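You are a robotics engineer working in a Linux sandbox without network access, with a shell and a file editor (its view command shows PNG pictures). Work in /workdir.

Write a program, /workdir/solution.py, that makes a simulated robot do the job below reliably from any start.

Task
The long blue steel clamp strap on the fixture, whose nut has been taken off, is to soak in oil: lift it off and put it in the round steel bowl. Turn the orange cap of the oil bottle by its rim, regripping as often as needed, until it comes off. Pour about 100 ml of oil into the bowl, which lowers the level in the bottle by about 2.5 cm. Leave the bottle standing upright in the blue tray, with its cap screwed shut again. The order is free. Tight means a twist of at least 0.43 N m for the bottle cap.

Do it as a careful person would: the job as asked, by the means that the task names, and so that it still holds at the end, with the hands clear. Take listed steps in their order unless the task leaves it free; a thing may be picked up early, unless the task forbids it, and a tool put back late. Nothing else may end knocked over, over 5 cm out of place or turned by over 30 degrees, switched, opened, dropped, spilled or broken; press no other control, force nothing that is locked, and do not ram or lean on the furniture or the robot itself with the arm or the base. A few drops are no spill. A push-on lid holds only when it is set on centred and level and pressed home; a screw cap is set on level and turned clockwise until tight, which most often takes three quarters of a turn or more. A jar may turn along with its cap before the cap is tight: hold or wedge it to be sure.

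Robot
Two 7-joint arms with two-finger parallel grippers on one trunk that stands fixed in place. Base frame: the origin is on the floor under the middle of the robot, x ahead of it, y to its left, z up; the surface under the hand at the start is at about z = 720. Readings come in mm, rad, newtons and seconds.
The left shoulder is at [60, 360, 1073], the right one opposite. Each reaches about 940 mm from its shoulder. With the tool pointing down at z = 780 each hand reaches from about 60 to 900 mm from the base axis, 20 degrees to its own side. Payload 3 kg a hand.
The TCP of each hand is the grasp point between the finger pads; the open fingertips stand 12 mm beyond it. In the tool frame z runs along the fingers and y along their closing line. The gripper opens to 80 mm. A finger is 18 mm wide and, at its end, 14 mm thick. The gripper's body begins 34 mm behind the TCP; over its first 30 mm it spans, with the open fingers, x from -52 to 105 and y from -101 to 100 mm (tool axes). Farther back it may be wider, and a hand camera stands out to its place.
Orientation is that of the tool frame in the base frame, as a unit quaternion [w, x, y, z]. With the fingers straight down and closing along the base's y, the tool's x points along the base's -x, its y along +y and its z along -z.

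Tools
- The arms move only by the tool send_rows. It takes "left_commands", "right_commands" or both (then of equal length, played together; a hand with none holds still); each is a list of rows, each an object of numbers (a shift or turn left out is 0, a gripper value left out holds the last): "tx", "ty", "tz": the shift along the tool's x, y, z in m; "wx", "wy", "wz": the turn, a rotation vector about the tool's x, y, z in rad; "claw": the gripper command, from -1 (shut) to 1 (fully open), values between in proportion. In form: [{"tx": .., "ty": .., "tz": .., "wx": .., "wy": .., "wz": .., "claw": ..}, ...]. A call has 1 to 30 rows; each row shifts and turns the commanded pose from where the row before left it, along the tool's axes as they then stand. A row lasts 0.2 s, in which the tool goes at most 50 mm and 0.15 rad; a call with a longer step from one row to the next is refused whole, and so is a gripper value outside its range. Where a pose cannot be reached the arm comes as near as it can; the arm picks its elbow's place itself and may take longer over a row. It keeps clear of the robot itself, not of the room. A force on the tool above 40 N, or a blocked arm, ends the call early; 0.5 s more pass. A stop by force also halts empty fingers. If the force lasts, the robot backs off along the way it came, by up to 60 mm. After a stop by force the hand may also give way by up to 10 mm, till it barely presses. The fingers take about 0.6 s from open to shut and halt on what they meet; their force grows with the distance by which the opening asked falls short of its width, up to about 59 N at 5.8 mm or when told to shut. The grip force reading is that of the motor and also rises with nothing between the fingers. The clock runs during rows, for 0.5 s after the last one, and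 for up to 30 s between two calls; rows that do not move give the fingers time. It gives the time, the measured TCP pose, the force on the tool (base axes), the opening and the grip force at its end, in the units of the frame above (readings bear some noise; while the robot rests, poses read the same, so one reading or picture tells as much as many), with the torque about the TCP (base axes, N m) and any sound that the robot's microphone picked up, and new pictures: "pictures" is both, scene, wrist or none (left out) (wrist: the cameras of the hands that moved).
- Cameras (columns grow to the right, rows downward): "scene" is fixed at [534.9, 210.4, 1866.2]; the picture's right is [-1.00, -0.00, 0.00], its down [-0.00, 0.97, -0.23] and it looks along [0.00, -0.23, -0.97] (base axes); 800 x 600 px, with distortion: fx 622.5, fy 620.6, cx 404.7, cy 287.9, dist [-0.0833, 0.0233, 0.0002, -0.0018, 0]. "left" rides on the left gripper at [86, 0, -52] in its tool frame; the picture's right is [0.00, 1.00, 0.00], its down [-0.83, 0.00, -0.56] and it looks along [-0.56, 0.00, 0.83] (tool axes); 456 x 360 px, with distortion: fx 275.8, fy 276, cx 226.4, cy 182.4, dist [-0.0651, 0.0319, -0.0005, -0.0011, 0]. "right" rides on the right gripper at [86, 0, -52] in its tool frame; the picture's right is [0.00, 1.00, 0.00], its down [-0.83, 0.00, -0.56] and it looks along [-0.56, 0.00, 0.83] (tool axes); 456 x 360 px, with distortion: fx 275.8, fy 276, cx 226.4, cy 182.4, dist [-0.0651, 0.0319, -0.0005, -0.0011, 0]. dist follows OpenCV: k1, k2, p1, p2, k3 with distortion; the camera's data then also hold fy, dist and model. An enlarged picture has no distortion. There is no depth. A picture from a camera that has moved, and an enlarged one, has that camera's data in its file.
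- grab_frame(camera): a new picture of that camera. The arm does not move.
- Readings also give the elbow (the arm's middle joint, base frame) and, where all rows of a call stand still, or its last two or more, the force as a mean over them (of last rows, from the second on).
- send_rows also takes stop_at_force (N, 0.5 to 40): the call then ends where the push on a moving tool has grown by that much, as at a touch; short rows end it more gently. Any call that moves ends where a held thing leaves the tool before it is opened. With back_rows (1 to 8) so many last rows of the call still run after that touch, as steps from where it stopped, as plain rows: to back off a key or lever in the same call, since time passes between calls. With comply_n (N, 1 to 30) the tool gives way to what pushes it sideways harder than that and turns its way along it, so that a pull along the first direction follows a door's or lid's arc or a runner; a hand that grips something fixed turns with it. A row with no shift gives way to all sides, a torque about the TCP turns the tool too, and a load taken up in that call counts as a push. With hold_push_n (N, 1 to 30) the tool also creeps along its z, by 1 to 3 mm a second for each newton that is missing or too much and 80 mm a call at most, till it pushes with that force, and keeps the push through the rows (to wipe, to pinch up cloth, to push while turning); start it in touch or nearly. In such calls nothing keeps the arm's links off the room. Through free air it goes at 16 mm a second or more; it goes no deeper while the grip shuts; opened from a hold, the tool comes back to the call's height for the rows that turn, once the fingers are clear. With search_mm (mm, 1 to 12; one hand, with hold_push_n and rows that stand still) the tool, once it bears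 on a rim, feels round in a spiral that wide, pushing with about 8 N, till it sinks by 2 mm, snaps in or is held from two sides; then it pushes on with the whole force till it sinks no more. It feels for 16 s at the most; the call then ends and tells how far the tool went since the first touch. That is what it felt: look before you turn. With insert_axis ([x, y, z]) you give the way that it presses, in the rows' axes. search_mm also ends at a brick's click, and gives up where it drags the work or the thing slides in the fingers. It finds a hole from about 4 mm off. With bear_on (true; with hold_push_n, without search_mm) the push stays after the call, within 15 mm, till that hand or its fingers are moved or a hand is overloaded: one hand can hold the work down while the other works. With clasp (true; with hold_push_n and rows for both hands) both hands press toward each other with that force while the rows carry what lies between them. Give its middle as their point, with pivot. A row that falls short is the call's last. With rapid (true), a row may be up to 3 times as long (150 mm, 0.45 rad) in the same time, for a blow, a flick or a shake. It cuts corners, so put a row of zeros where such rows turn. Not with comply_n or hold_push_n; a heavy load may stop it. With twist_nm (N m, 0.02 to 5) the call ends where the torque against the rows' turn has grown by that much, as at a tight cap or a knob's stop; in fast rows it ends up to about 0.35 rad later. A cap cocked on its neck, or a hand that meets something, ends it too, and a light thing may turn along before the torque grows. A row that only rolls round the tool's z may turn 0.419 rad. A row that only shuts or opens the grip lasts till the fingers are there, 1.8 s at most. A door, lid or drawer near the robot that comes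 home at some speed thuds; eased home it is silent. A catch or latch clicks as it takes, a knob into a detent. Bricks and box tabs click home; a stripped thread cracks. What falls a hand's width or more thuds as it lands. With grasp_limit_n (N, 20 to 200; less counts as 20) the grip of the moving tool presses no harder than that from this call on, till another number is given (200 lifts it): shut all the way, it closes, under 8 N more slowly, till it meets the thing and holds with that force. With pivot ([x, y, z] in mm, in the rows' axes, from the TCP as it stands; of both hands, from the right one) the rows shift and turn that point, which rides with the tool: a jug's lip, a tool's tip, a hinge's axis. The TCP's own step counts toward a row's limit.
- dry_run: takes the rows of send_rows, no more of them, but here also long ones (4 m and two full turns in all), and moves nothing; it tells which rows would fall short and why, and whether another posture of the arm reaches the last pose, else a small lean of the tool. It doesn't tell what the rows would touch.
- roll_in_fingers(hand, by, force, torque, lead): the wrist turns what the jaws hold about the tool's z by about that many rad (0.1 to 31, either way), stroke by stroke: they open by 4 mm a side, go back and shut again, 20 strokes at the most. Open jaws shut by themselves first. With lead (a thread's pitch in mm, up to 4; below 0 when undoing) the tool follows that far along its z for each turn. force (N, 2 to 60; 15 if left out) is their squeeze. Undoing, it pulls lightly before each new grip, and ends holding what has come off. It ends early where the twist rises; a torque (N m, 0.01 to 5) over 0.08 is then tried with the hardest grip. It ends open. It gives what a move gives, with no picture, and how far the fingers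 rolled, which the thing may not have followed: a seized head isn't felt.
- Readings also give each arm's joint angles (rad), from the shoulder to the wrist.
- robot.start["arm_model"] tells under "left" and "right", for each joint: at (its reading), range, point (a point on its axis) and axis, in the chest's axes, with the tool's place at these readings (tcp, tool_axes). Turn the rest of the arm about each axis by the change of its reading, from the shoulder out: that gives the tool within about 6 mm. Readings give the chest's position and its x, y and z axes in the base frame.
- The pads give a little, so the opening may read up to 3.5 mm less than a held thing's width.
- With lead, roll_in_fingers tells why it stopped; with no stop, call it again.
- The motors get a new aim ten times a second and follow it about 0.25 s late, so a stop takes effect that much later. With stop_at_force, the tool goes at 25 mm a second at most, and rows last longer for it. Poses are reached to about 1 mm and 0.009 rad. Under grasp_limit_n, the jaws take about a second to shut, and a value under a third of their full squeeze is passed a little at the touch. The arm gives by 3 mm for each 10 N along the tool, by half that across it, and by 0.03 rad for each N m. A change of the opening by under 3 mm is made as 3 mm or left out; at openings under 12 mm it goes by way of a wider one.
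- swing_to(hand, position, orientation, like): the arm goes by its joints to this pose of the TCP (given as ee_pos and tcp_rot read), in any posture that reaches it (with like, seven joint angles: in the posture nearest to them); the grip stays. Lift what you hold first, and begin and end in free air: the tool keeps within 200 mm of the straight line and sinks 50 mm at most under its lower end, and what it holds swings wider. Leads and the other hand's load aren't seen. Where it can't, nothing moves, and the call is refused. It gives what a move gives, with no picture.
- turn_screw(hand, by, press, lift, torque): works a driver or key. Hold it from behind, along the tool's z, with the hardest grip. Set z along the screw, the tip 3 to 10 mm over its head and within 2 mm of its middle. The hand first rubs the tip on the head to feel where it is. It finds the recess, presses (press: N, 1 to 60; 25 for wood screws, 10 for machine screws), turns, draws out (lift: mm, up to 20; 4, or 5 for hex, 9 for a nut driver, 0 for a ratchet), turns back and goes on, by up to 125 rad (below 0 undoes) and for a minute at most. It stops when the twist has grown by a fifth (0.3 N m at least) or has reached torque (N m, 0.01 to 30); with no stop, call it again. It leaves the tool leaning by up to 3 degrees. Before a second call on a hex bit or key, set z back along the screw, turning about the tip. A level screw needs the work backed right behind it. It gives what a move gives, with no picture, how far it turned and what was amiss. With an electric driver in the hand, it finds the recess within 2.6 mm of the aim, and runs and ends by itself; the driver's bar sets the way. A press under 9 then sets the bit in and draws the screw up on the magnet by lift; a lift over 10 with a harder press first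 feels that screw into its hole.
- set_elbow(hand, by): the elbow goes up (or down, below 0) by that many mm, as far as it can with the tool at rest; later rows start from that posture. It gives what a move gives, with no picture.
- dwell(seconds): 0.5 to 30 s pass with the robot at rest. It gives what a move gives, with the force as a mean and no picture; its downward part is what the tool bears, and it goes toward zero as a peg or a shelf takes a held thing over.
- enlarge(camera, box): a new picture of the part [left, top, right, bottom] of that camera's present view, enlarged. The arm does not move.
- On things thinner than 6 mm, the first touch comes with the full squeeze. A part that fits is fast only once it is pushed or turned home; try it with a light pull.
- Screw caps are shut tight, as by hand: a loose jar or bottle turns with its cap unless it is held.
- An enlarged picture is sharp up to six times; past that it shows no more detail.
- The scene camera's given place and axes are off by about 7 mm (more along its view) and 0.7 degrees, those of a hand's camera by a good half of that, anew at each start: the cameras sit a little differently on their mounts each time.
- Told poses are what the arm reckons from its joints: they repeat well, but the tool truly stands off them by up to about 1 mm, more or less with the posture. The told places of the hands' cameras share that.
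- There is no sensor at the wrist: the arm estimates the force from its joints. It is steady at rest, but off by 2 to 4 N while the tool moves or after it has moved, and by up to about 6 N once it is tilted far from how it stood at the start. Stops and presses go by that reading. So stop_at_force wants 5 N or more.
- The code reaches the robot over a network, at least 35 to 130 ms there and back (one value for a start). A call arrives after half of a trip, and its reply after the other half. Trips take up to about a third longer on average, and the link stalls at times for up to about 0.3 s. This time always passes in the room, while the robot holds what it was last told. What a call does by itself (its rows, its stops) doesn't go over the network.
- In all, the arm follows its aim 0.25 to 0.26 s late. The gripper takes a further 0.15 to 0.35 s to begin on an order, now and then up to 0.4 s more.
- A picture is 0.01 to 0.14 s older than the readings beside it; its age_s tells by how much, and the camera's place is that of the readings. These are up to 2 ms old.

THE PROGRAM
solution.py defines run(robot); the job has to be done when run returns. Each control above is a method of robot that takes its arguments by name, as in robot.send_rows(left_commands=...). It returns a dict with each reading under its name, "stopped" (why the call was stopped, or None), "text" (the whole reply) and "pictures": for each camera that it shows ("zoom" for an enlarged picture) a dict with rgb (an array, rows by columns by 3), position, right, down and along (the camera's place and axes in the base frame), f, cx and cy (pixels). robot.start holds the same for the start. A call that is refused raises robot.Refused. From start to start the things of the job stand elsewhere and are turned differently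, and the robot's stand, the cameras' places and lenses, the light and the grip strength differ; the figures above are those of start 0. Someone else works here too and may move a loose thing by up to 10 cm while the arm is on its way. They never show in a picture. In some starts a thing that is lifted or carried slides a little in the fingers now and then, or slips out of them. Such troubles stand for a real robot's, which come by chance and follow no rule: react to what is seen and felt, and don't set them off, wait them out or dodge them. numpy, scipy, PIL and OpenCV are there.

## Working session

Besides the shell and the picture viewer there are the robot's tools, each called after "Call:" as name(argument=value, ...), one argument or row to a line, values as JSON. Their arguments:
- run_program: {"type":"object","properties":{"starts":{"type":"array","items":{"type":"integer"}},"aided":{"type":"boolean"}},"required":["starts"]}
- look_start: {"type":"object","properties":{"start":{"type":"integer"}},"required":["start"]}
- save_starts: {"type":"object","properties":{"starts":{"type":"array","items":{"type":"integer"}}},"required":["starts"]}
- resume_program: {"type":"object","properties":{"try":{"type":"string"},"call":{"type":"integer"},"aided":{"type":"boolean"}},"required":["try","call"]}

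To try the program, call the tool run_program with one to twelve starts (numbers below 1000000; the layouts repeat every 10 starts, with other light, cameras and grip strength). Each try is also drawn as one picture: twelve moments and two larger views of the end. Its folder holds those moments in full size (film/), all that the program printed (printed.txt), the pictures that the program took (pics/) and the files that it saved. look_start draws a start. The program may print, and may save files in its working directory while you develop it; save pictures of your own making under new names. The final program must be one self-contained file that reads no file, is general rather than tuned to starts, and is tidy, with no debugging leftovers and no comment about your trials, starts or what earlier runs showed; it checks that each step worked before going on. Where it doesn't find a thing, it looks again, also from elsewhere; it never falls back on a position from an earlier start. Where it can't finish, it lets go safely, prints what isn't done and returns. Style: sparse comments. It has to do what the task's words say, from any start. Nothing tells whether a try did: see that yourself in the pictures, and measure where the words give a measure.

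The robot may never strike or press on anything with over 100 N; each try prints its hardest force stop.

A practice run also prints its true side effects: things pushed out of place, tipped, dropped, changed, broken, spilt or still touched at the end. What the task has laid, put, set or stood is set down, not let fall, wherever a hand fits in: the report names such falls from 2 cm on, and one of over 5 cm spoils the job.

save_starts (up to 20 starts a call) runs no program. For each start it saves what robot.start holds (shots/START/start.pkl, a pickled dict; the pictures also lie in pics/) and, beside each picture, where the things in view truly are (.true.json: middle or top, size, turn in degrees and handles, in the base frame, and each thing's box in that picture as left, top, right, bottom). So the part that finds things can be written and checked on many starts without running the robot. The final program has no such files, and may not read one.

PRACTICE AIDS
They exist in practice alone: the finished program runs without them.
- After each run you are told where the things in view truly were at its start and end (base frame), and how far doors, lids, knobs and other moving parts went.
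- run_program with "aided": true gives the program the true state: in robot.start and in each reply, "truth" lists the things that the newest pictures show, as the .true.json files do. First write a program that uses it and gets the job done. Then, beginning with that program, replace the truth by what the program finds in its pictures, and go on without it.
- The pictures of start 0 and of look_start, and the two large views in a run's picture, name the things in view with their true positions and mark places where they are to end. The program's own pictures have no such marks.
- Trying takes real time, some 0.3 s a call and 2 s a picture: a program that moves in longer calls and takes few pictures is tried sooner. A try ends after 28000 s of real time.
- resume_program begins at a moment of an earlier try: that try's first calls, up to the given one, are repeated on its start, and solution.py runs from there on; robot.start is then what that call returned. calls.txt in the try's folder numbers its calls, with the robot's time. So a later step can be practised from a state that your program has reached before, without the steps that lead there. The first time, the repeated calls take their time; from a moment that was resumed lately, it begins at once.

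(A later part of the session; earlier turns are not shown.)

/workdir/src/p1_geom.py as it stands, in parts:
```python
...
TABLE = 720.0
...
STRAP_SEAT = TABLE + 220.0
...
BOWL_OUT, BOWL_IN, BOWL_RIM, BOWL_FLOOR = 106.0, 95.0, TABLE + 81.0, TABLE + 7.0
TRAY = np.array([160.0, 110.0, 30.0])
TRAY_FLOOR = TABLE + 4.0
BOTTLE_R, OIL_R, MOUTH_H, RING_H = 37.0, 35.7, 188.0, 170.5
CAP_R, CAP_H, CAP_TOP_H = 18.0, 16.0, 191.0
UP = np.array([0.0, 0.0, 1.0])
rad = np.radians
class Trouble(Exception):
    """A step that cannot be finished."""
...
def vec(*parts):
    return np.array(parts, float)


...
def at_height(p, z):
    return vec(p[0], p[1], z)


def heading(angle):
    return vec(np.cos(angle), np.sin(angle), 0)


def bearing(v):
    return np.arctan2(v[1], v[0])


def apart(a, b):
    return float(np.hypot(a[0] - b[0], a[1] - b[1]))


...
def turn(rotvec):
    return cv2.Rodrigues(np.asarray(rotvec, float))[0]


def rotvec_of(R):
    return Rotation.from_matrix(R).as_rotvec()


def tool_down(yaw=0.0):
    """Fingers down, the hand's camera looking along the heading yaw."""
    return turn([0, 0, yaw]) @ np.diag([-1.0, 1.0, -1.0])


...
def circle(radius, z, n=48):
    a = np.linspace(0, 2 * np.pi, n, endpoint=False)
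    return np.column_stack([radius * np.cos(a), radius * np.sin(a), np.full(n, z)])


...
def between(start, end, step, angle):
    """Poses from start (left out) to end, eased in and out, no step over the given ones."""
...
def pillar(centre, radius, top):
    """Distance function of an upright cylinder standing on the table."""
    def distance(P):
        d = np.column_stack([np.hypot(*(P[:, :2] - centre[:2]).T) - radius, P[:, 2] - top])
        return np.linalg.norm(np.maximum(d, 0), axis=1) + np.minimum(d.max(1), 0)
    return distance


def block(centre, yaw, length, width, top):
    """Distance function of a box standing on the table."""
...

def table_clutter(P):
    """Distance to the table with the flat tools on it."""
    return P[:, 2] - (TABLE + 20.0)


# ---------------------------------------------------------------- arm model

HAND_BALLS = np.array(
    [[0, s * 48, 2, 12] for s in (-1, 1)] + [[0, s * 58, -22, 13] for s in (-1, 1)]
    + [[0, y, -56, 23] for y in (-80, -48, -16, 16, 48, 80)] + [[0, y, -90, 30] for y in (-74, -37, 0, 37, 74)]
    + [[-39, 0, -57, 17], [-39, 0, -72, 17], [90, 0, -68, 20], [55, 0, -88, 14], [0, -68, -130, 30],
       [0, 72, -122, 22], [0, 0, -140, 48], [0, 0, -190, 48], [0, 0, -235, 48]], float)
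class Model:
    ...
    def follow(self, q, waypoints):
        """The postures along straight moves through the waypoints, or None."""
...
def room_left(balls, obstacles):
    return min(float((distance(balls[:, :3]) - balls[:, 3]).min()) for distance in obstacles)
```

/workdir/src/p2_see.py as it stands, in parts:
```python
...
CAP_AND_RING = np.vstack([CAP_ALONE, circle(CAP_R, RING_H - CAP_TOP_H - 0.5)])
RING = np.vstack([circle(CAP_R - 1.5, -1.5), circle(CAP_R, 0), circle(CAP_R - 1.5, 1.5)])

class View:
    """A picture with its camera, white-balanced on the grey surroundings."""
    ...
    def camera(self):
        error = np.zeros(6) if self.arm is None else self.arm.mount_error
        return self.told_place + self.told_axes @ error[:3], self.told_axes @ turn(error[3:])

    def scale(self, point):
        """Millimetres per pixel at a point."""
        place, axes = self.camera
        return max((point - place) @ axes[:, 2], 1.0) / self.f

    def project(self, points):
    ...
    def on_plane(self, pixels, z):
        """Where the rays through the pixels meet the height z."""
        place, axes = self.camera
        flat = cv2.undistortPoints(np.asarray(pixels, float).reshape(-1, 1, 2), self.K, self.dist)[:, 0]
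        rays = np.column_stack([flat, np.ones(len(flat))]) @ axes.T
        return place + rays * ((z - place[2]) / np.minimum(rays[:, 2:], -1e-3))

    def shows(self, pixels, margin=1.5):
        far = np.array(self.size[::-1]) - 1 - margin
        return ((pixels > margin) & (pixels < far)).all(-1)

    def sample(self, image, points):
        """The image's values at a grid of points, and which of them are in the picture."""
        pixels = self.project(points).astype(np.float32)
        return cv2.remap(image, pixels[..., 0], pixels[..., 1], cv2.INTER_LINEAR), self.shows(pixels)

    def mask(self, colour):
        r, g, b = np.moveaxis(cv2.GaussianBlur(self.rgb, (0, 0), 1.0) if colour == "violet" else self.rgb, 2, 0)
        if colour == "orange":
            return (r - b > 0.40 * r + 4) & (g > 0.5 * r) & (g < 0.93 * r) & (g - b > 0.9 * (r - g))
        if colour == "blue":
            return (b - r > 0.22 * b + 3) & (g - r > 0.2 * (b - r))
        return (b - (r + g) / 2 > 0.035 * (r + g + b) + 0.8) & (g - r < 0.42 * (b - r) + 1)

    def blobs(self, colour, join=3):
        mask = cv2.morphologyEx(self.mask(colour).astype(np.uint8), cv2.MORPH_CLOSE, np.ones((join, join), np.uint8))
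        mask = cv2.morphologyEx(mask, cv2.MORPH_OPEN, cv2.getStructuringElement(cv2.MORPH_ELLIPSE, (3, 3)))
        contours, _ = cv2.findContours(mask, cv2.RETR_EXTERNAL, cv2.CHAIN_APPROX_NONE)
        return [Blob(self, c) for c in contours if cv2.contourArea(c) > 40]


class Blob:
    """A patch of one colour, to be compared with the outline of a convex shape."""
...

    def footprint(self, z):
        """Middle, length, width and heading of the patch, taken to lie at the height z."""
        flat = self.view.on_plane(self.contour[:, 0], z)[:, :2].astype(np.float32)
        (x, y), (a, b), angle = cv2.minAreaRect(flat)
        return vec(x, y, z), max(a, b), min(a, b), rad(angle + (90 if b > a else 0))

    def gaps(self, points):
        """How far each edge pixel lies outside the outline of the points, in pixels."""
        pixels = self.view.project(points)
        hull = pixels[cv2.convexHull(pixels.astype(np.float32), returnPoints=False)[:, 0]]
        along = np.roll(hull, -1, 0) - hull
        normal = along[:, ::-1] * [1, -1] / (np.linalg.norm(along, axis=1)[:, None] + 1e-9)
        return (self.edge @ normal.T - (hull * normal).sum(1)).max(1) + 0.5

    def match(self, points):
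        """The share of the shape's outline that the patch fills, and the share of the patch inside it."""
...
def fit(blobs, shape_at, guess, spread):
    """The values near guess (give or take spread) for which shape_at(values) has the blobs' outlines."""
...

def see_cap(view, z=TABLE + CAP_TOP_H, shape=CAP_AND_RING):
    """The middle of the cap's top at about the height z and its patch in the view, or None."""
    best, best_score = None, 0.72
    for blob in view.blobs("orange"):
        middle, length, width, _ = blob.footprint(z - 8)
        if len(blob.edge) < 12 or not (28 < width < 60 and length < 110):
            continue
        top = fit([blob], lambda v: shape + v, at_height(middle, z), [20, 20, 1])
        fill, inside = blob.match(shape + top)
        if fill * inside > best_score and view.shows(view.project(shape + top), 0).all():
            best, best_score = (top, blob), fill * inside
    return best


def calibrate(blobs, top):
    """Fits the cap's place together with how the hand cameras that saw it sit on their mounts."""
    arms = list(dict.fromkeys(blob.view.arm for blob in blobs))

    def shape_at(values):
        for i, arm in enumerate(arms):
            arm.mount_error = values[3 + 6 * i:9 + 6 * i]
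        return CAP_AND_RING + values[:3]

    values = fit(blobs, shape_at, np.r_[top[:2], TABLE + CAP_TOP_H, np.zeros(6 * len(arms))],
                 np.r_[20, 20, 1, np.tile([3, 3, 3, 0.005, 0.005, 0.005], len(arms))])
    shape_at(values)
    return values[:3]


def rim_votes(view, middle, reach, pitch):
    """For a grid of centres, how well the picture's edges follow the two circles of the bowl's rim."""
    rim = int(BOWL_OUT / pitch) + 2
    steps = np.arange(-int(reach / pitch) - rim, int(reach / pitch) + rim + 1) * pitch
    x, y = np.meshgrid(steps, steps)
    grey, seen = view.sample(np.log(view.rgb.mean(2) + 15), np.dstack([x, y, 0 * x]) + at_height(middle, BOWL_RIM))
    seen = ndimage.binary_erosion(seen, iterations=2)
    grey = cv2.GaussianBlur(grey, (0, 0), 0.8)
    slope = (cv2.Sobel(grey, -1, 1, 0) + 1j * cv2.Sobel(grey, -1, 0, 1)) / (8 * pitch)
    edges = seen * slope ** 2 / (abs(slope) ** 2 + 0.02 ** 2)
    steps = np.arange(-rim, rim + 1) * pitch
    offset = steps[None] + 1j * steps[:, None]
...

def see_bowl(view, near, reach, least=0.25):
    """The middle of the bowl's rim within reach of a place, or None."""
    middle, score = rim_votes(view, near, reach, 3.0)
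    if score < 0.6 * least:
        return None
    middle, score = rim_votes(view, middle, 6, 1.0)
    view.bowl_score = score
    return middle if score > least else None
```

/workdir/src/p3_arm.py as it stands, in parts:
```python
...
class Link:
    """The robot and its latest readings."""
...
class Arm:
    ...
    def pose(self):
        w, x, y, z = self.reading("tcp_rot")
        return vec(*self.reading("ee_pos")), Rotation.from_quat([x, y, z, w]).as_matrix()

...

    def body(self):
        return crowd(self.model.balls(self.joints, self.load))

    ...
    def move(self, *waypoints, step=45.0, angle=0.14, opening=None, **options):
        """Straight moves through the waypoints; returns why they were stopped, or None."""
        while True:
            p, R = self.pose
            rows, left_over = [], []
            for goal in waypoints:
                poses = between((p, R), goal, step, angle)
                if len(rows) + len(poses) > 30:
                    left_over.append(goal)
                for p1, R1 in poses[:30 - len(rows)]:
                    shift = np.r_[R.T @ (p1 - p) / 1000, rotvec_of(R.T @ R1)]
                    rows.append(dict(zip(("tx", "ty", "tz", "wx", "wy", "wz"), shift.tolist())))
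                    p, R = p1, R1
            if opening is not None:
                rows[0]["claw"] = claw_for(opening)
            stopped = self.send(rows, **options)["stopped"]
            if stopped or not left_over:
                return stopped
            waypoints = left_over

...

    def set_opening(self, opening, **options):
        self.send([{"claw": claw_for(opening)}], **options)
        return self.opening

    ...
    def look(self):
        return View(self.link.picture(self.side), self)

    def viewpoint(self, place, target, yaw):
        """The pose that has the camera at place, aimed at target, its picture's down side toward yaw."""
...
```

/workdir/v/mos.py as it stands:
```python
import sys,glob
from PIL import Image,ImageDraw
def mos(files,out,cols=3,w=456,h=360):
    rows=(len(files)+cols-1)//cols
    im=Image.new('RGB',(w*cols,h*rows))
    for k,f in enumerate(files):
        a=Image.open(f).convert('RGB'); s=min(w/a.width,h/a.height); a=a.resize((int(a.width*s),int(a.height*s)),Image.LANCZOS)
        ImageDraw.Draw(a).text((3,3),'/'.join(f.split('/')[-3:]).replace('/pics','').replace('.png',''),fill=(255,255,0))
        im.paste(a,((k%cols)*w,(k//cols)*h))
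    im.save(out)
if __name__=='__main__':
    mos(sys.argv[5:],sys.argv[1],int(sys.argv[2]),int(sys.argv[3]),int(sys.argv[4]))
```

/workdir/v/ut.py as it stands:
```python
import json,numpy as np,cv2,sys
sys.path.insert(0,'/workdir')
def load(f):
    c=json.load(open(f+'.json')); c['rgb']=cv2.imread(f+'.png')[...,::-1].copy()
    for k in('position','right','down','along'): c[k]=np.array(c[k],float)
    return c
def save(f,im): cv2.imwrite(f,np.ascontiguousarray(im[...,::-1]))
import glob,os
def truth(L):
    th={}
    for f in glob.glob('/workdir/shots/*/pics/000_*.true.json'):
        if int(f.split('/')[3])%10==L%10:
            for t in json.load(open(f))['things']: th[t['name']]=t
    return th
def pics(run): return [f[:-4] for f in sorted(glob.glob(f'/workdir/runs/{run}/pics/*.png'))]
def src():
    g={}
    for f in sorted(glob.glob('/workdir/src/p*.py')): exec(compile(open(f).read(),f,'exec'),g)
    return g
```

View /tmp/m.png

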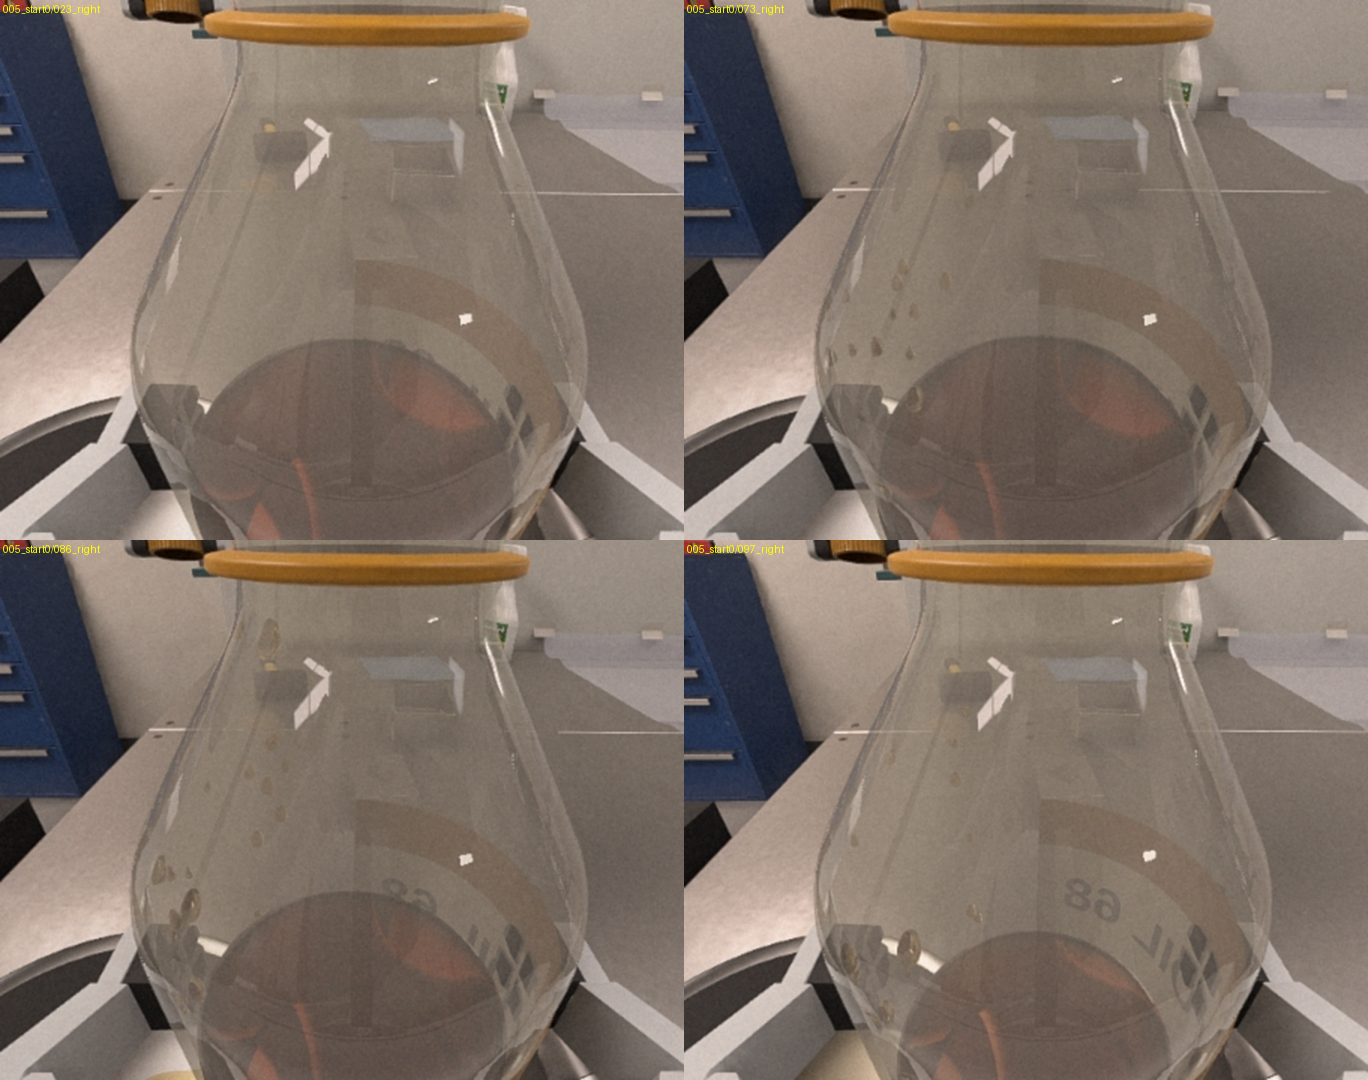

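```bash
cd /workdir; cat runs/005_start0/printed.txt | cut -c1-200 | grep -v '^right t\|^left t' | head -50; cat v/t_see.py; cat runs/006_start0/solution.py | sed -n '/^def run/,$p'; python3 - <<'E'
import pickle
s=pickle.load(open('/workdir/shots/0/start.pkl','rb'))
print([k for k in s]); print(s['arm_model']['right']['range'])
E
```

```text
68 67.90395181175047 [2.8, -0.8, -4.4] [0.02, 0.05, 0.45] []
    [2.5, -0.2, -4.3] [2.38, -0.49, -4.34] [0.12, 0.11, 0.39] []
    [2.2, -0.4, -4.3] [2.29, -0.36, -4.34] [0.13, 0.1, 0.36] []
    [2.4, -0.3, -4.2] [2.32, -0.36, -4.35] [0.12, 0.11, 0.38] []
  up  [3.3, 0.2, -4.8] [3.07, 0.38, -4.83] [0.19, -0.06, 0.45]
72 72.51431258868205 [1.5, -1.9, -4.6] [0.03, 0.23, 0.24] []
    [1.8, -2.2, -4.7] [1.64, -2.2, -4.79] [0.05, 0.23, 0.26] []
    [1.8, -2.2, -4.6] [1.64, -2.19, -4.79] [0.03, 0.23, 0.27] []
    [1.7, -2.2, -4.8] [1.64, -2.21, -4.78] [0.05, 0.24, 0.25] []
  up  [0.8, 0.4, -4.8] [0.86, 0.29, -4.76] [0.25, 0.03, 0.23]
76 76.11209539609224 [0.5, -1.2, -3.6] [0.04, 0.14, 0.07] []
    [0.8, -1.3, -3.8] [0.74, -1.25, -3.65] [0.06, 0.14, 0.1] []
    [0.8, -1.1, -3.5] [0.73, -1.24, -3.65] [0.03, 0.13, 0.09] []
    [0.6, -1.2, -3.7] [0.73, -1.25, -3.65] [0.05, 0.13, 0.07] []
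  up  [3.8, -2.0, -4.8] [4.12, -2.04, -4.98] [0.12, 0.06, 0.44]
80 80.10267858092396 [2.8, -0.7, -5.6] [0.04, 0.07, 0.43] []
    [2.9, -0.7, -5.5] [2.8, -0.78, -5.39] [0.03, 0.07, 0.44] []
    [2.9, -0.9, -5.3] [2.84, -0.79, -5.39] [0.02, 0.07, 0.44] []
    [2.6, -0.9, -5.5] [2.82, -0.78, -5.42] [0.04, 0.06, 0.41] []
  up  [1.9, 0.0, -5.4] [1.9, 0.03, -5.62] [0.16, -0.06, 0.43]
84 83.9999945953327 [2.0, -1.9, -5.1] [0.12, 0.17, 0.36] []
    [1.9, -2.0, -5.0] [2.04, -1.85, -5.11] [0.12, 0.16, 0.36] []
    [2.0, -1.8, -4.8] [2.04, -1.86, -5.04] [0.11, 0.17, 0.36] []
    [2.1, -1.8, -5.1] [2.06, -1.9, -5.01] [0.14, 0.16, 0.38] []
  up  [3.5, -3.1, -2.3] [3.55, -3.33, -2.26] [-0.16, -0.01, 0.6]
88 88.29862528799094 [3.7, 0.2, -3.7] [-0.11, 0.17, 0.43] []
    [3.3, 0.3, -3.4] [3.36, 0.37, -3.55] [-0.1, 0.17, 0.38] []
    [3.5, 0.4, -3.4] [3.37, 0.35, -3.35] [-0.09, 0.18, 0.41] []
    [3.3, 0.5, -3.2] [3.34, 0.38, -3.23] [-0.11, 0.17, 0.39] []
  up  [2.3, -0.3, -2.3] [2.22, -0.08, -2.6] [-0.06, 0.04, 0.26]
[{'name': 'long stop strap', 'centre': [839.0, 120.0, 950.0], 'size': [157.0, 38.0, 20.0], 'yaw': -79.0, 'tilt': 0, 'foot_top_z': [940.0, 960.0]}, {'name': 'rinse bowl', 'centre': [426.0, 147.0, 760.0
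import sys,time; sys.path.insert(0,'v')
from ut import *
g=src(); globals().update(g)
np.set_printoptions(precision=1,suppress=True,linewidth=200)
class A:
    def __init__(s): s.mount_error=np.zeros(6)
for s in range(10):
    th=truth(s); arms={'left':A(),'right':A()}
    vs=[(f.split('/')[-1],View(load(f),arms.get(f.split('_')[-1]))) for f in pics(f'006_start{s}')]
    C=at_height(th['way oil bottle']['centre'],911); t0=time.time()
    caps=[see_cap(v) for n,v in vs]
    print(s,'cap',' '.join('-' if c is None else '%.0f'%apart(c[0],C) for c in caps),end=' | ')
    bl=[c[1] for c,(n,v) in zip(caps,vs) if c is not None and v.arm is not None and apart(c[0],C)<20]
    t1=time.time();top=calibrate(bl,C+3); print(top-C,*[a.mount_error*[1,1,1,1e3,1e3,1e3] for a in arms.values()],'%.1f %.1f'%(t1-t0,time.time()-t1))
    S=np.array(th['long stop strap']['centre'])
    r=[see_box(v,'violet',STRAP,950,10) for n,v in vs]
    print('  strap',' '.join('-' if c is None else str(np.r_[c[:3]-S,wrap(np.degrees(c[3])+79,180)]) for c in r))
    T=np.array(th['nut tray']['top'])
    r=[see_box(v,'blue',TRAY,735,1) for n,v in vs]
    print('  tray',' '.join('-' if c is None else '%.0f/%.0f'%(apart(c,T),wrap(np.degrees(c[3])-th['nut tray']['yaw'],180)) for c in r))
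    B=np.array(th['rinse bowl']['centre'])
    r=[(see_bowl(v,vec(400,100,0),450,.05),getattr(v,'bowl_score',0)) for n,v in vs]
    print('  bowl',' '.join('-' if c is None else '%.0f/%.2f'%(apart(c,B),sc) for c,sc in r))
def run(robot):
    link=Link(robot); L=Arm(link,'left'); Rt=Arm(link,'right')
    print(robot.dry_run(left_commands=[{'tx':-.5},{'tx':.5}]))
    truth={}
    def note(o):
        for t in o.get('truth') or []: truth[t['name']]=t
    note(robot.start)
    def snap(a): 
        o=link.call('grab_frame',camera=a.side); note(o)
    def go(a,*w,**k):
        qs=a.model.follow(a.joints,w)
        s=a.move(*w,**k)
        print(a.side,s,'err',np.round(a.pose[0]-w[-1][0],1),'q',a.joints,'dq',None if qs is None else np.round(a.joints-qs[-1],2))
    go(Rt,Rt.viewpoint(vec(380,-400,1250),vec(380,-400,720),0)); 
    go(L,L.viewpoint(vec(400,170,1250),vec(400,170,720),0)); 
    snap(Rt); snap(L)
    go(L,(vec(660,170,1180),tool_down(0)@turn([0,-.2,0]))); snap(L)
    S=np.array(truth['long stop strap']['centre'])
    for off in (vec(-170,-20,190),vec(-120,90,170)):
        go(L,L.viewpoint(S+off,S,0)); snap(L)
    C=np.array(truth['bottle cap']['centre'])
    go(Rt,(vec(330,-560,1150),tool_down(0)))
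    go(L,(vec(550,170,1180),tool_down(0)))
    yaw0=bearing(C-L.model.shoulder)
    for h,y in ((150,-1.2),(90,0),(60,1.2)):
        go(L,(C+UP*h,tool_down(yaw0+y))); snap(L)
    go(L,(C+UP*200,tool_down(0)),(vec(350,520,1150),tool_down(0)))
    yaw0=bearing(C-Rt.model.shoulder)
    for h,y in ((150,-1.2),(90,0),(60,1.2)):
        go(Rt,(C+UP*h,tool_down(yaw0+y))); snap(Rt)
    T=np.array(truth['nut tray']['top'])
    go(Rt,(C+UP*100,tool_down(0)),(at_height(T,1000),tool_down(bearing(T-Rt.model.shoulder)))); snap(Rt)
    link.picture('scene')
['stopped', 'text', 't', 'left_ee_pos', 'left_tcp_rot', 'left_force', 'left_ft_torque', 'left_opening', 'left_grip_force', 'left_joint angles', 'left_elbow', 'right_ee_pos', 'right_tcp_rot', 'right_force', 'right_ft_torque', 'right_opening', 'right_grip_force', 'right_joint angles', 'right_elbow', 'chest position', 'chest axes', 'pictures', 'arm_model']
[[-2.86234, 2.86234], [-1.72788, 1.72788], [-2.86234, 2.86234], [0.10472, 3.03687], [-2.86234, 2.86234], [-0.57596, 3.12414], [-3.64774, 2.07694]]
```

```bash
cd /workdir
python3 - <<'E'
import sys; sys.path.insert(0,'v')
from ut import *
g=src(); globals().update(g)
np.set_printoptions(precision=1,suppress=True,linewidth=200)
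class A: mount_error=np.zeros(6)
def retained(tilt, neck=13.7):
    h=np.arange(3.5,MOUTH_H); r=np.interp(h,[125,166],[OIL_R,neck])
    c=np.clip(((MOUTH_H-h)/np.tan(tilt)-neck)/r,-1,1)
    return (r*r*(np.arccos(-c)+c*np.sqrt(1-c*c))).sum()/1000
print([(d,round(retained(rad(d)))) for d in (55,60,65,70,75,78,80,82,84,86,88.3,90,93,96,100)])
ims=[]
for f in pics('005_start0'):
    if 'right' not in f: continue
    v=View(load(f),A); place,ax=v.camera
    tcp=place-UP*86+vec(0,52,0)
    guess=tcp+vec(0,5,80.5)
    b=max(v.blobs('orange'),key=lambda b:cv2.contourArea(b.contour))
    ring=fit([b],lambda x:RING+x,guess,[5,5,8])
    foot=ring-UP*RING_H
    ang=bearing(foot-place)+np.linspace(-1.5,1.5,61); hs=np.arange(15,128,.5)
    pts=foot+OIL_R*np.stack([np.cos(ang),np.sin(ang),0*ang],1)[None]+hs[:,None,None]*UP
    im,seen=v.sample(v.rgb.astype(np.float32),pts)
    L=np.log(im+5); feat=2*L[...,1]-L[...,0]
    d=ndimage.gaussian_filter1d(feat,2,axis=0,order=1)
    sc=np.median(d,1); i=sc.argmax()
    print(f[-9:],ring-guess,b.match(RING+ring),'level',hs[i],'%.4f'%sc[i], '%.4f'%np.max(np.where(abs(hs-hs[i])>4,sc,0)))
    ims.append(cv2.resize(np.clip((im[::-1]-60)*3,0,255).astype(np.uint8),None,fx=3,fy=2))
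save('/tmp/m.png',np.hstack(ims))
E
```

```text
[(55, 566), (60, 552), (65, 531), (70, 497), (75, 437), (78, 384), (80, 345), (82, 304), (84, 263), (86, 222), (88.3, 176), (90, 144), (93, 90), (96, 46), (100, 14)]
023_right [ 2.2 -1.7  3.6] (0.6686827956989247, 0.9004524886877828) level 87.5 0.0363 0.0175
035_right [ 2.6 -0.4  3.6] (0.6920482783102592, 0.8744113029827315) level 88.0 0.0399 0.0118
047_right [ 2.1 -1.2  3.6] (0.6726934775261912, 0.9091116693308975) level 88.0 0.0396 0.0144
057_right [ 0.4 -2.9  0.7] (0.19242579324462641, 0.2101732811626607) level 15.0 0.0000 0.0000
061_right [ 2.5 -1.4  3.6] (0.6757534710463935, 0.907664316579486) level 88.0 0.0384 0.0141
073_right [ 2.3 -0.5  3.4] (0.6825643684119579, 0.9803921568627451) level 87.5 0.0360 0.0163
082_right [ 0.3 -4.4  5.3] (0.19100719424460433, 0.1454794520547945) level 15.0 0.0000 0.0000
086_right [ 2.  -0.3  3.5] (0.6925091671031954, 0.9046532846715328) level 80.5 0.0306 0.0101
097_right [ 2.4 -1.5  3.7] (0.6787827557058326, 0.9044829916647894) level 63.5 0.0290 0.0138
```

```bash
cd /workdir; python3 - <<'E'
import sys; sys.path.insert(0,'v')
from ut import *
g=src(); globals().update(g)
class A: mount_error=np.zeros(6)
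a=cv2.imread('/tmp/m.png')[...,::-1]
fs=[f for f in pics('003_start0')+pics('007_start0')+pics('004_start0')]
print([f[-22:] for f in fs])
v=View(load('runs/005_start0/pics/047_right'),A)
im=load('runs/005_start0/pics/047_right')['rgb'][:70,110:380].copy()
m=v.mask('orange')[:70,110:380]
im2=im.copy(); im2[m]=[0,255,0]
top=cv2.resize(np.hstack([im,im2]),None,fx=2.5,fy=2.5)
a=cv2.resize(a,(top.shape[1],int(a.shape[0]*top.shape[1]/a.shape[1])))
save('/tmp/m2.png',np.vstack([top,a]))
E
python3 v/mos.py /tmp/m3.png 3 456 360 runs/007_start0/pics/*.png runs/003_start0/pics/*right.png
```

```text
['3_start0/pics/000_left', '_start0/pics/000_right', '_start0/pics/000_scene', '3_start0/pics/004_zoom', '3_start0/pics/007_zoom', '3_start0/pics/009_zoom', '_start0/pics/089_right', '7_start0/pics/093_left', '7_start0/pics/095_left', '7_start0/pics/098_left', '4_start0/pics/000_left', '_start0/pics/000_right', '_start0/pics/000_scene', '_start0/pics/004_right', '_start0/pics/008_right', '4_start0/pics/010_left', '4_start0/pics/014_left', '4_start0/pics/017_left', '_start0/pics/018_scene']
```

View /tmp/m2.png

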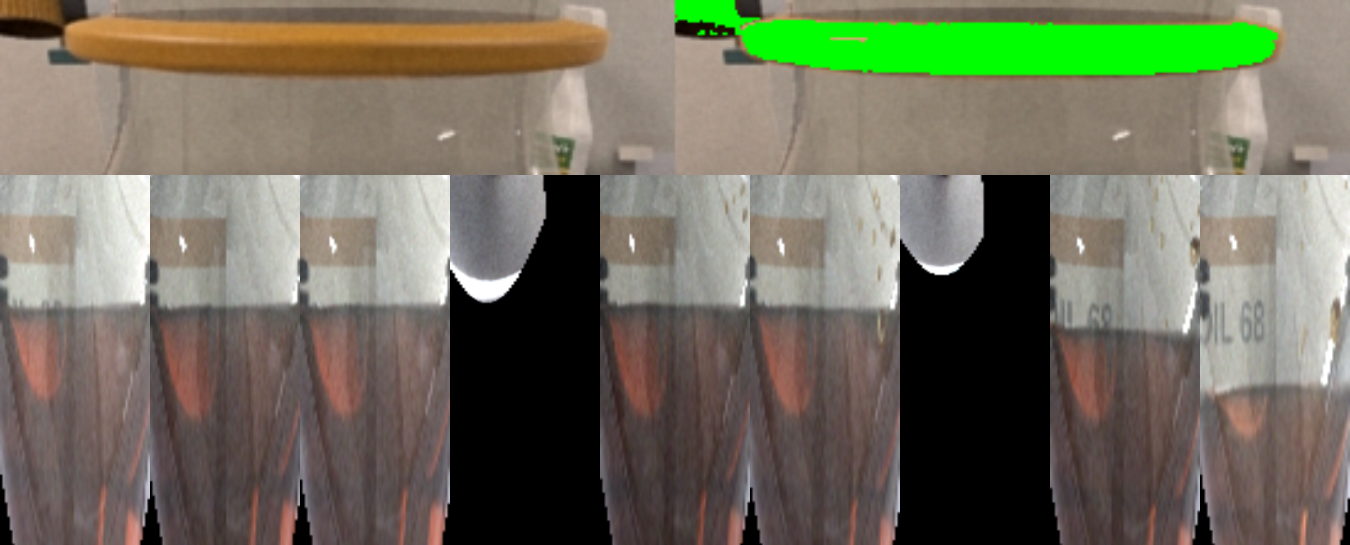

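```bash
cd /workdir; python3 v/mos.py /tmp/m3.png 3 456 360 runs/007_start0/pics/*.png runs/004_start0/pics/00[48]_right.png
```

```text
(no output)
```

View /tmp/m3.png

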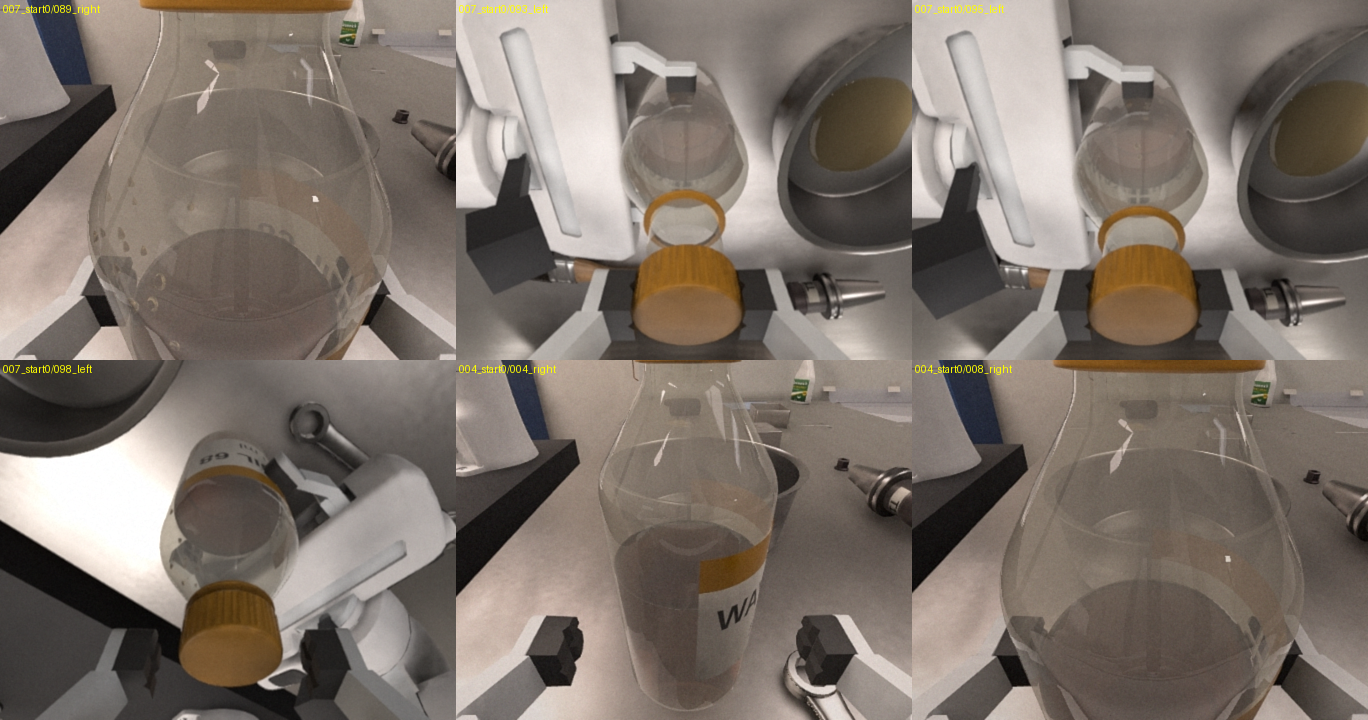

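```bash
cd /workdir; python3 - <<'E'
import re
p='src/p2_see.py'; s=open(p).read()
s=s.replace('''RING = np.vstack([circle(CAP_R - 1.5, -1.5), circle(CAP_R, 0), circle(CAP_R - 1.5, 1.5)])''',
'''RING = np.vstack([circle(CAP_R - 1.2 + 1.2 * np.cos(a), 1.2 * np.sin(a)) for a in rad([-80, -40, 0, 40, 80])])''')
s=s.replace('''    def footprint(self, z):''','''    def outer(self):
        """The patch without its dents, where something may hide a part of it."""
        hull = cv2.convexHull(self.contour)
        whole = Blob(self.view, hull)
        whole.edge = self.edge[[cv2.pointPolygonTest(hull, tuple(p), True) < 1.6 for p in self.edge]]
        return whole

    def footprint(self, z):''')
a=s.index('def see_cap('); b=s.index('def calibrate(')
s=s[:a]+'''def see_cap(view, z=TABLE + CAP_TOP_H, shape=CAP_AND_RING):
    """The middle of the cap's top at about the height z and its patch in the view, or None."""
    best, best_score = None, 0.72
    for blob in view.blobs("orange"):
        pixel, sides, _ = cv2.minAreaRect(blob.contour)
        middle = view.on_plane(pixel, z - 9)[0]
        if len(blob.edge) < 12 or not 28 < max(sides) * view.scale(middle) < 70:
            continue
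        top = fit([blob], lambda v: shape + v, at_height(middle, z), [20, 20, 1])
        fill, inside = blob.match(shape + top)
        if fill * inside > best_score and view.shows(view.project(shape + top), 0).all():
            best, best_score = (top, blob), fill * inside
    return best


def see_part(view, shape, guess, spread, axes=np.eye(3)):
    """The place of an orange part that is known to lie near guess, or None."""
    best, best_score = None, 0.6
    for blob in view.blobs("orange"):
        blob = blob.outer()
        if len(blob.edge) < 12 or apart(blob.edge.mean(0), view.project(guess)) * view.scale(guess) > 35:
            continue
        place = guess + axes @ fit([blob], lambda v: (shape + v) @ axes.T + guess, np.zeros(3), spread)
        points = shape @ axes.T + place
        width = np.ptp(blob.edge, axis=0).max() / np.ptp(view.project(points), axis=0).max()
        score = np.mean(abs(blob.gaps(points)) < 2.0) * min(width, 1 / width)
        if score > best_score:
            best, best_score = place, score
    return best


def see_level(view, foot):
    """Height of the oil above the foot of an upright bottle, from the step it makes on the far wall."""
    angles = bearing(foot - view.camera[0]) + np.linspace(-1.3, 1.3, 53)
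    heights = np.arange(15.0, 135.0, 0.25)
    wall = foot + OIL_R * np.array([heading(a) for a in angles]) + heights[:, None, None] * UP
    rgb, seen = view.sample(np.log(view.rgb + 5).astype(np.float32), wall)
    clear = 2 * rgb[..., 1] - rgb[..., 0]
    step = np.percentile(ndimage.gaussian_filter1d(clear, 3, axis=0, order=1) * seen, 35, axis=1)
    tone = np.median(clear, axis=1)
    depth = np.array([tone[i + 6:i + 16].max(initial=0) - tone[max(i - 70, 0):max(i - 8, 0)].max(initial=0)
                      for i in range(len(tone))])
    score = np.where((depth > 0.03) & (heights > 20) & (heights < 130), step, 0)
    return heights[score.argmax()] if score.max() > 0.004 else None


'''+s[b:]
s=s.replace('''def see_bowl(view, near, reach, least=0.25):''','''def see_bowl(view, near, reach, least=0.42):''').replace("    view.bowl_score = score\n","")
open(p,'w').write(s)

p='src/p1_geom.py'; s=open(p).read()
a=s.index('def table_clutter'); b=s.index('# ---------------------------------------------------------------- arm model')
s=s[:a]+'''def oil_kept(tilt):
    """Millilitres that the open bottle keeps at this tilt."""
    heights = np.arange(3.5, MOUTH_H)
    radii = np.interp(heights, [125, 166], [OIL_R, NECK_R])
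    wet = np.clip(((MOUTH_H - heights) / np.tan(tilt) - NECK_R) / radii, -1, 1)
    return float((radii ** 2 * (np.arccos(-wet) + wet * np.sqrt(1 - wet ** 2))).sum() / 1000)


def tilt_keeping(volume):
    tilts = rad(np.arange(103.0, 54.0, -1.0))
    return float(np.interp(volume, [oil_kept(t) for t in tilts], tilts))


'''+s[b:]
s=s.replace("BOTTLE_R, OIL_R, MOUTH_H, RING_H = 37.0, 35.7, 188.0, 170.5","BOTTLE_R, OIL_R, NECK_R, MOUTH_H, RING_H = 37.0, 35.7, 13.7, 188.0, 170.5")
open(p,'w').write(s)
E
cat > src/p4_plan.py <<'E'
# ---------------------------------------------------------------- planning

BENCH = [block(vec(0, 0, 0), 0, 9000, 9000, TABLE + 20),
         block(vec(1100, 0, 0), 0, 1000, 3000, TABLE + 80),
         block(vec(1060, -1100, 0), 0, 1000, 1000, TABLE + 250)]


def fixture_at(strap):
    """Distance functions of the plate, the mould and the other clamps around the strap's seat."""
    if strap is None:
        return [block(vec(1280, 0, 0), 0, 1000, 3000, STRAP_SEAT + 140)]
    centre, yaw = strap[:3], strap[3]
    along, across = heading(yaw), heading(yaw + np.pi / 2)
    return [block(centre + 265 * along + 280 * across, yaw, 600, 600, STRAP_SEAT),
            block(centre + 329 * along + 279 * across, yaw, 500, 600, STRAP_SEAT + 135),
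            block(centre + 380 * across, yaw, 300, 560, STRAP_SEAT + 80)]


class Cell:
    """Where the things are, and ways for the arms between them."""

    def __init__(self, robot):
        self.link = Link(robot)
        self.left, self.right = Arm(self.link, "left"), Arm(self.link, "right")
        self.bottle = self.bowl = self.tray = self.strap = None

    def obstacles(self, arm, skip=()):
        other = self.right if arm is self.left else self.left
        groups = {"bench": BENCH, "fixture": fixture_at(self.strap), "arm": [other.body()]}
        if self.bottle is not None and self.right.load is None:
            groups["bottle"] = [pillar(self.bottle, BOTTLE_R, self.bottle[2] + 140),
                                pillar(self.bottle, CAP_R + 5, self.bottle[2] + CAP_TOP_H)]
        if self.bowl is not None:
            groups["bowl"] = [pillar(self.bowl, BOWL_OUT, BOWL_RIM)]
        if self.tray is not None:
            groups["tray"] = [block(self.tray, self.tray[3], *TRAY[:2], TABLE + TRAY[2])]
        return [distance for name, group in groups.items() if name not in skip for distance in group]

    def ways(self, arm, goal):
        """Ways to a pose that pass over whatever may have been put in between."""
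        p, R = arm.pose
        if apart(p, goal[0]) < 30 and np.linalg.norm(rotvec_of(R.T @ goal[1])) < 0.1:
            yield [goal]
        balls = HAND_BALLS if arm.load is None else np.vstack([HAND_BALLS, arm.load])
        hang = max((balls[:, 3] - balls[:, :3] @ turned[2]).max() for turned in (R, goal[1]))
        cruise = hang + (BOWL_RIM + 15 if arm is self.right and arm.load is not None else TABLE + CAP_TOP_H + 25)
        halfway = R @ turn(rotvec_of(R.T @ goal[1]) / 2)
        outward = (p + goal[0]) / 2 - arm.model.shoulder
        wide = arm.model.shoulder + 450 * heading(bearing(outward))
        for rise, via in ((0, None), (0, halfway), (130, None), (130, halfway), (130, tool_down(bearing(outward)))):
            if arm.load is not None and via is not None and via is not halfway:
                continue
            first, last = (at_height(place, max(place[2], cruise + rise)) for place in (p, goal[0]))
            middle = [] if via is None else [(at_height(wide, (first[2] + last[2]) / 2), via)]
            yield [(first, R), *middle, (last, goal[1]), goal]

    @staticmethod
    def strain(arm, postures, obstacles, load):
        """From 0 for easy postures with room to spare, up to infinity for unusable ones."""
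        if postures is None:
            return np.inf
        room = min(room_left(arm.model.balls(q, load), obstacles) for q in postures)
        slack = min(arm.model.slack(q) for q in postures)
        return np.inf if room < 0 else max(0, 1 - room / 30) ** 2 + max(0, 1 - slack / 0.35) ** 2

    def choose(self, arm, options, skip=()):
        """Of options (cost, poses), the easiest: the way to its first pose and its poses, or None.

        What is named in skip may be touched after the first pose.
        """
        everything, remaining = self.obstacles(arm), self.obstacles(arm, skip)
        load = None if "load" in skip else arm.load
        best, least = None, np.inf
        for cost, poses in sorted(options, key=lambda option: option[0]):
            for rank, way in enumerate(self.ways(arm, poses[0])):
                total = cost + 0.05 * rank
                if total >= least:
                    break
                postures = arm.model.follow(arm.joints, way)
                total += self.strain(arm, postures, everything, arm.load)
                if total < least and len(poses) > 1:
                    total += self.strain(arm, arm.model.follow(postures[-1], poses[1:]), remaining, load)
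                if total < least:
                    best, least = (way, poses), total
        return best

    def go(self, arm, options, aim, skip=(), opening=None):
        """Goes to the first pose of the easiest option and returns its poses."""
        for _ in range(3):
            choice = self.choose(arm, options, skip)
            if choice is None:
                break
            way, poses = choice
            speed = {} if arm.load is None else {"step": 30.0, "angle": 0.1}
            stopped = arm.move(*way, opening=opening, **speed)
            if stopped:
                raise Trouble(f"the {arm.side} arm was stopped on its way {aim}: {stopped}")
            if arm.is_at(poses[0]):
                return poses
        raise Trouble(f"the {arm.side} arm has no free way {aim}")

    def park(self, arm):
        side = np.sign(arm.model.shoulder[1])
        places = [(0.2 * i, at_height(arm.model.shoulder + 380 * heading(side * angle), TABLE + 430))
                  for i, angle in enumerate((0.6, 0.3, 0.9))]
        self.go(arm, [(cost, [(place, tool_down())]) for cost, place in places], "to its rest")

    def look_at(self, arm, target, distance, slants=(0.0, 0.3, 0.6), side=None):
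        """A view of a place, from above or, with side, rather from that heading."""
        side = bearing(arm.model.shoulder - target) if side is None else side
        options = []
        for rank, slant in enumerate(slants):
            for swing in (0.0, 0.5, -0.5, 1.0, -1.0):
                place = target + distance * (np.sin(slant) * heading(side + swing) + np.cos(slant) * UP)
                options.append((0.15 * rank + 0.2 * abs(swing), [arm.viewpoint(place, target, side + swing + np.pi)]))
        self.go(arm, options, "to look")
        return arm.look()


E
python3 - <<'E'
p='/workdir/src/p3_arm.py'; s=open(p).read()
s=s.replace('''    def body(self):''','''    def is_at(self, pose):
        p, R = self.pose
        return np.linalg.norm(p - pose[0]) < 8 and np.linalg.norm(rotvec_of(R.T @ pose[1])) < 0.06

    def body(self):''')
s=s.replace('''                poses = between((p, R), goal, step, angle)
''','''                if rows and np.allclose(p, goal[0], atol=0.5) and np.allclose(R, goal[1], atol=2e-3):
                    continue
                poses = between((p, R), goal, step, angle)
''')
s=s.replace('''    def set_opening(self''','''    def touch(self, goal, force):
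        """Goes straight toward a place till it meets something; returns how far short of it that was."""
        for limit in (force, force + 4):
            before = self.pose[0]
            stopped = self.move((goal, self.pose[1]), step=4.0, stop_at_force=limit)
            if not stopped or np.linalg.norm(self.pose[0] - goal) < 12 or np.linalg.norm(self.pose[0] - before) < 2:
                break
        return float(np.linalg.norm(self.pose[0] - goal))

    def set_opening(self''')
open(p,'w').write(s)
E
```

```text
(no output)
```

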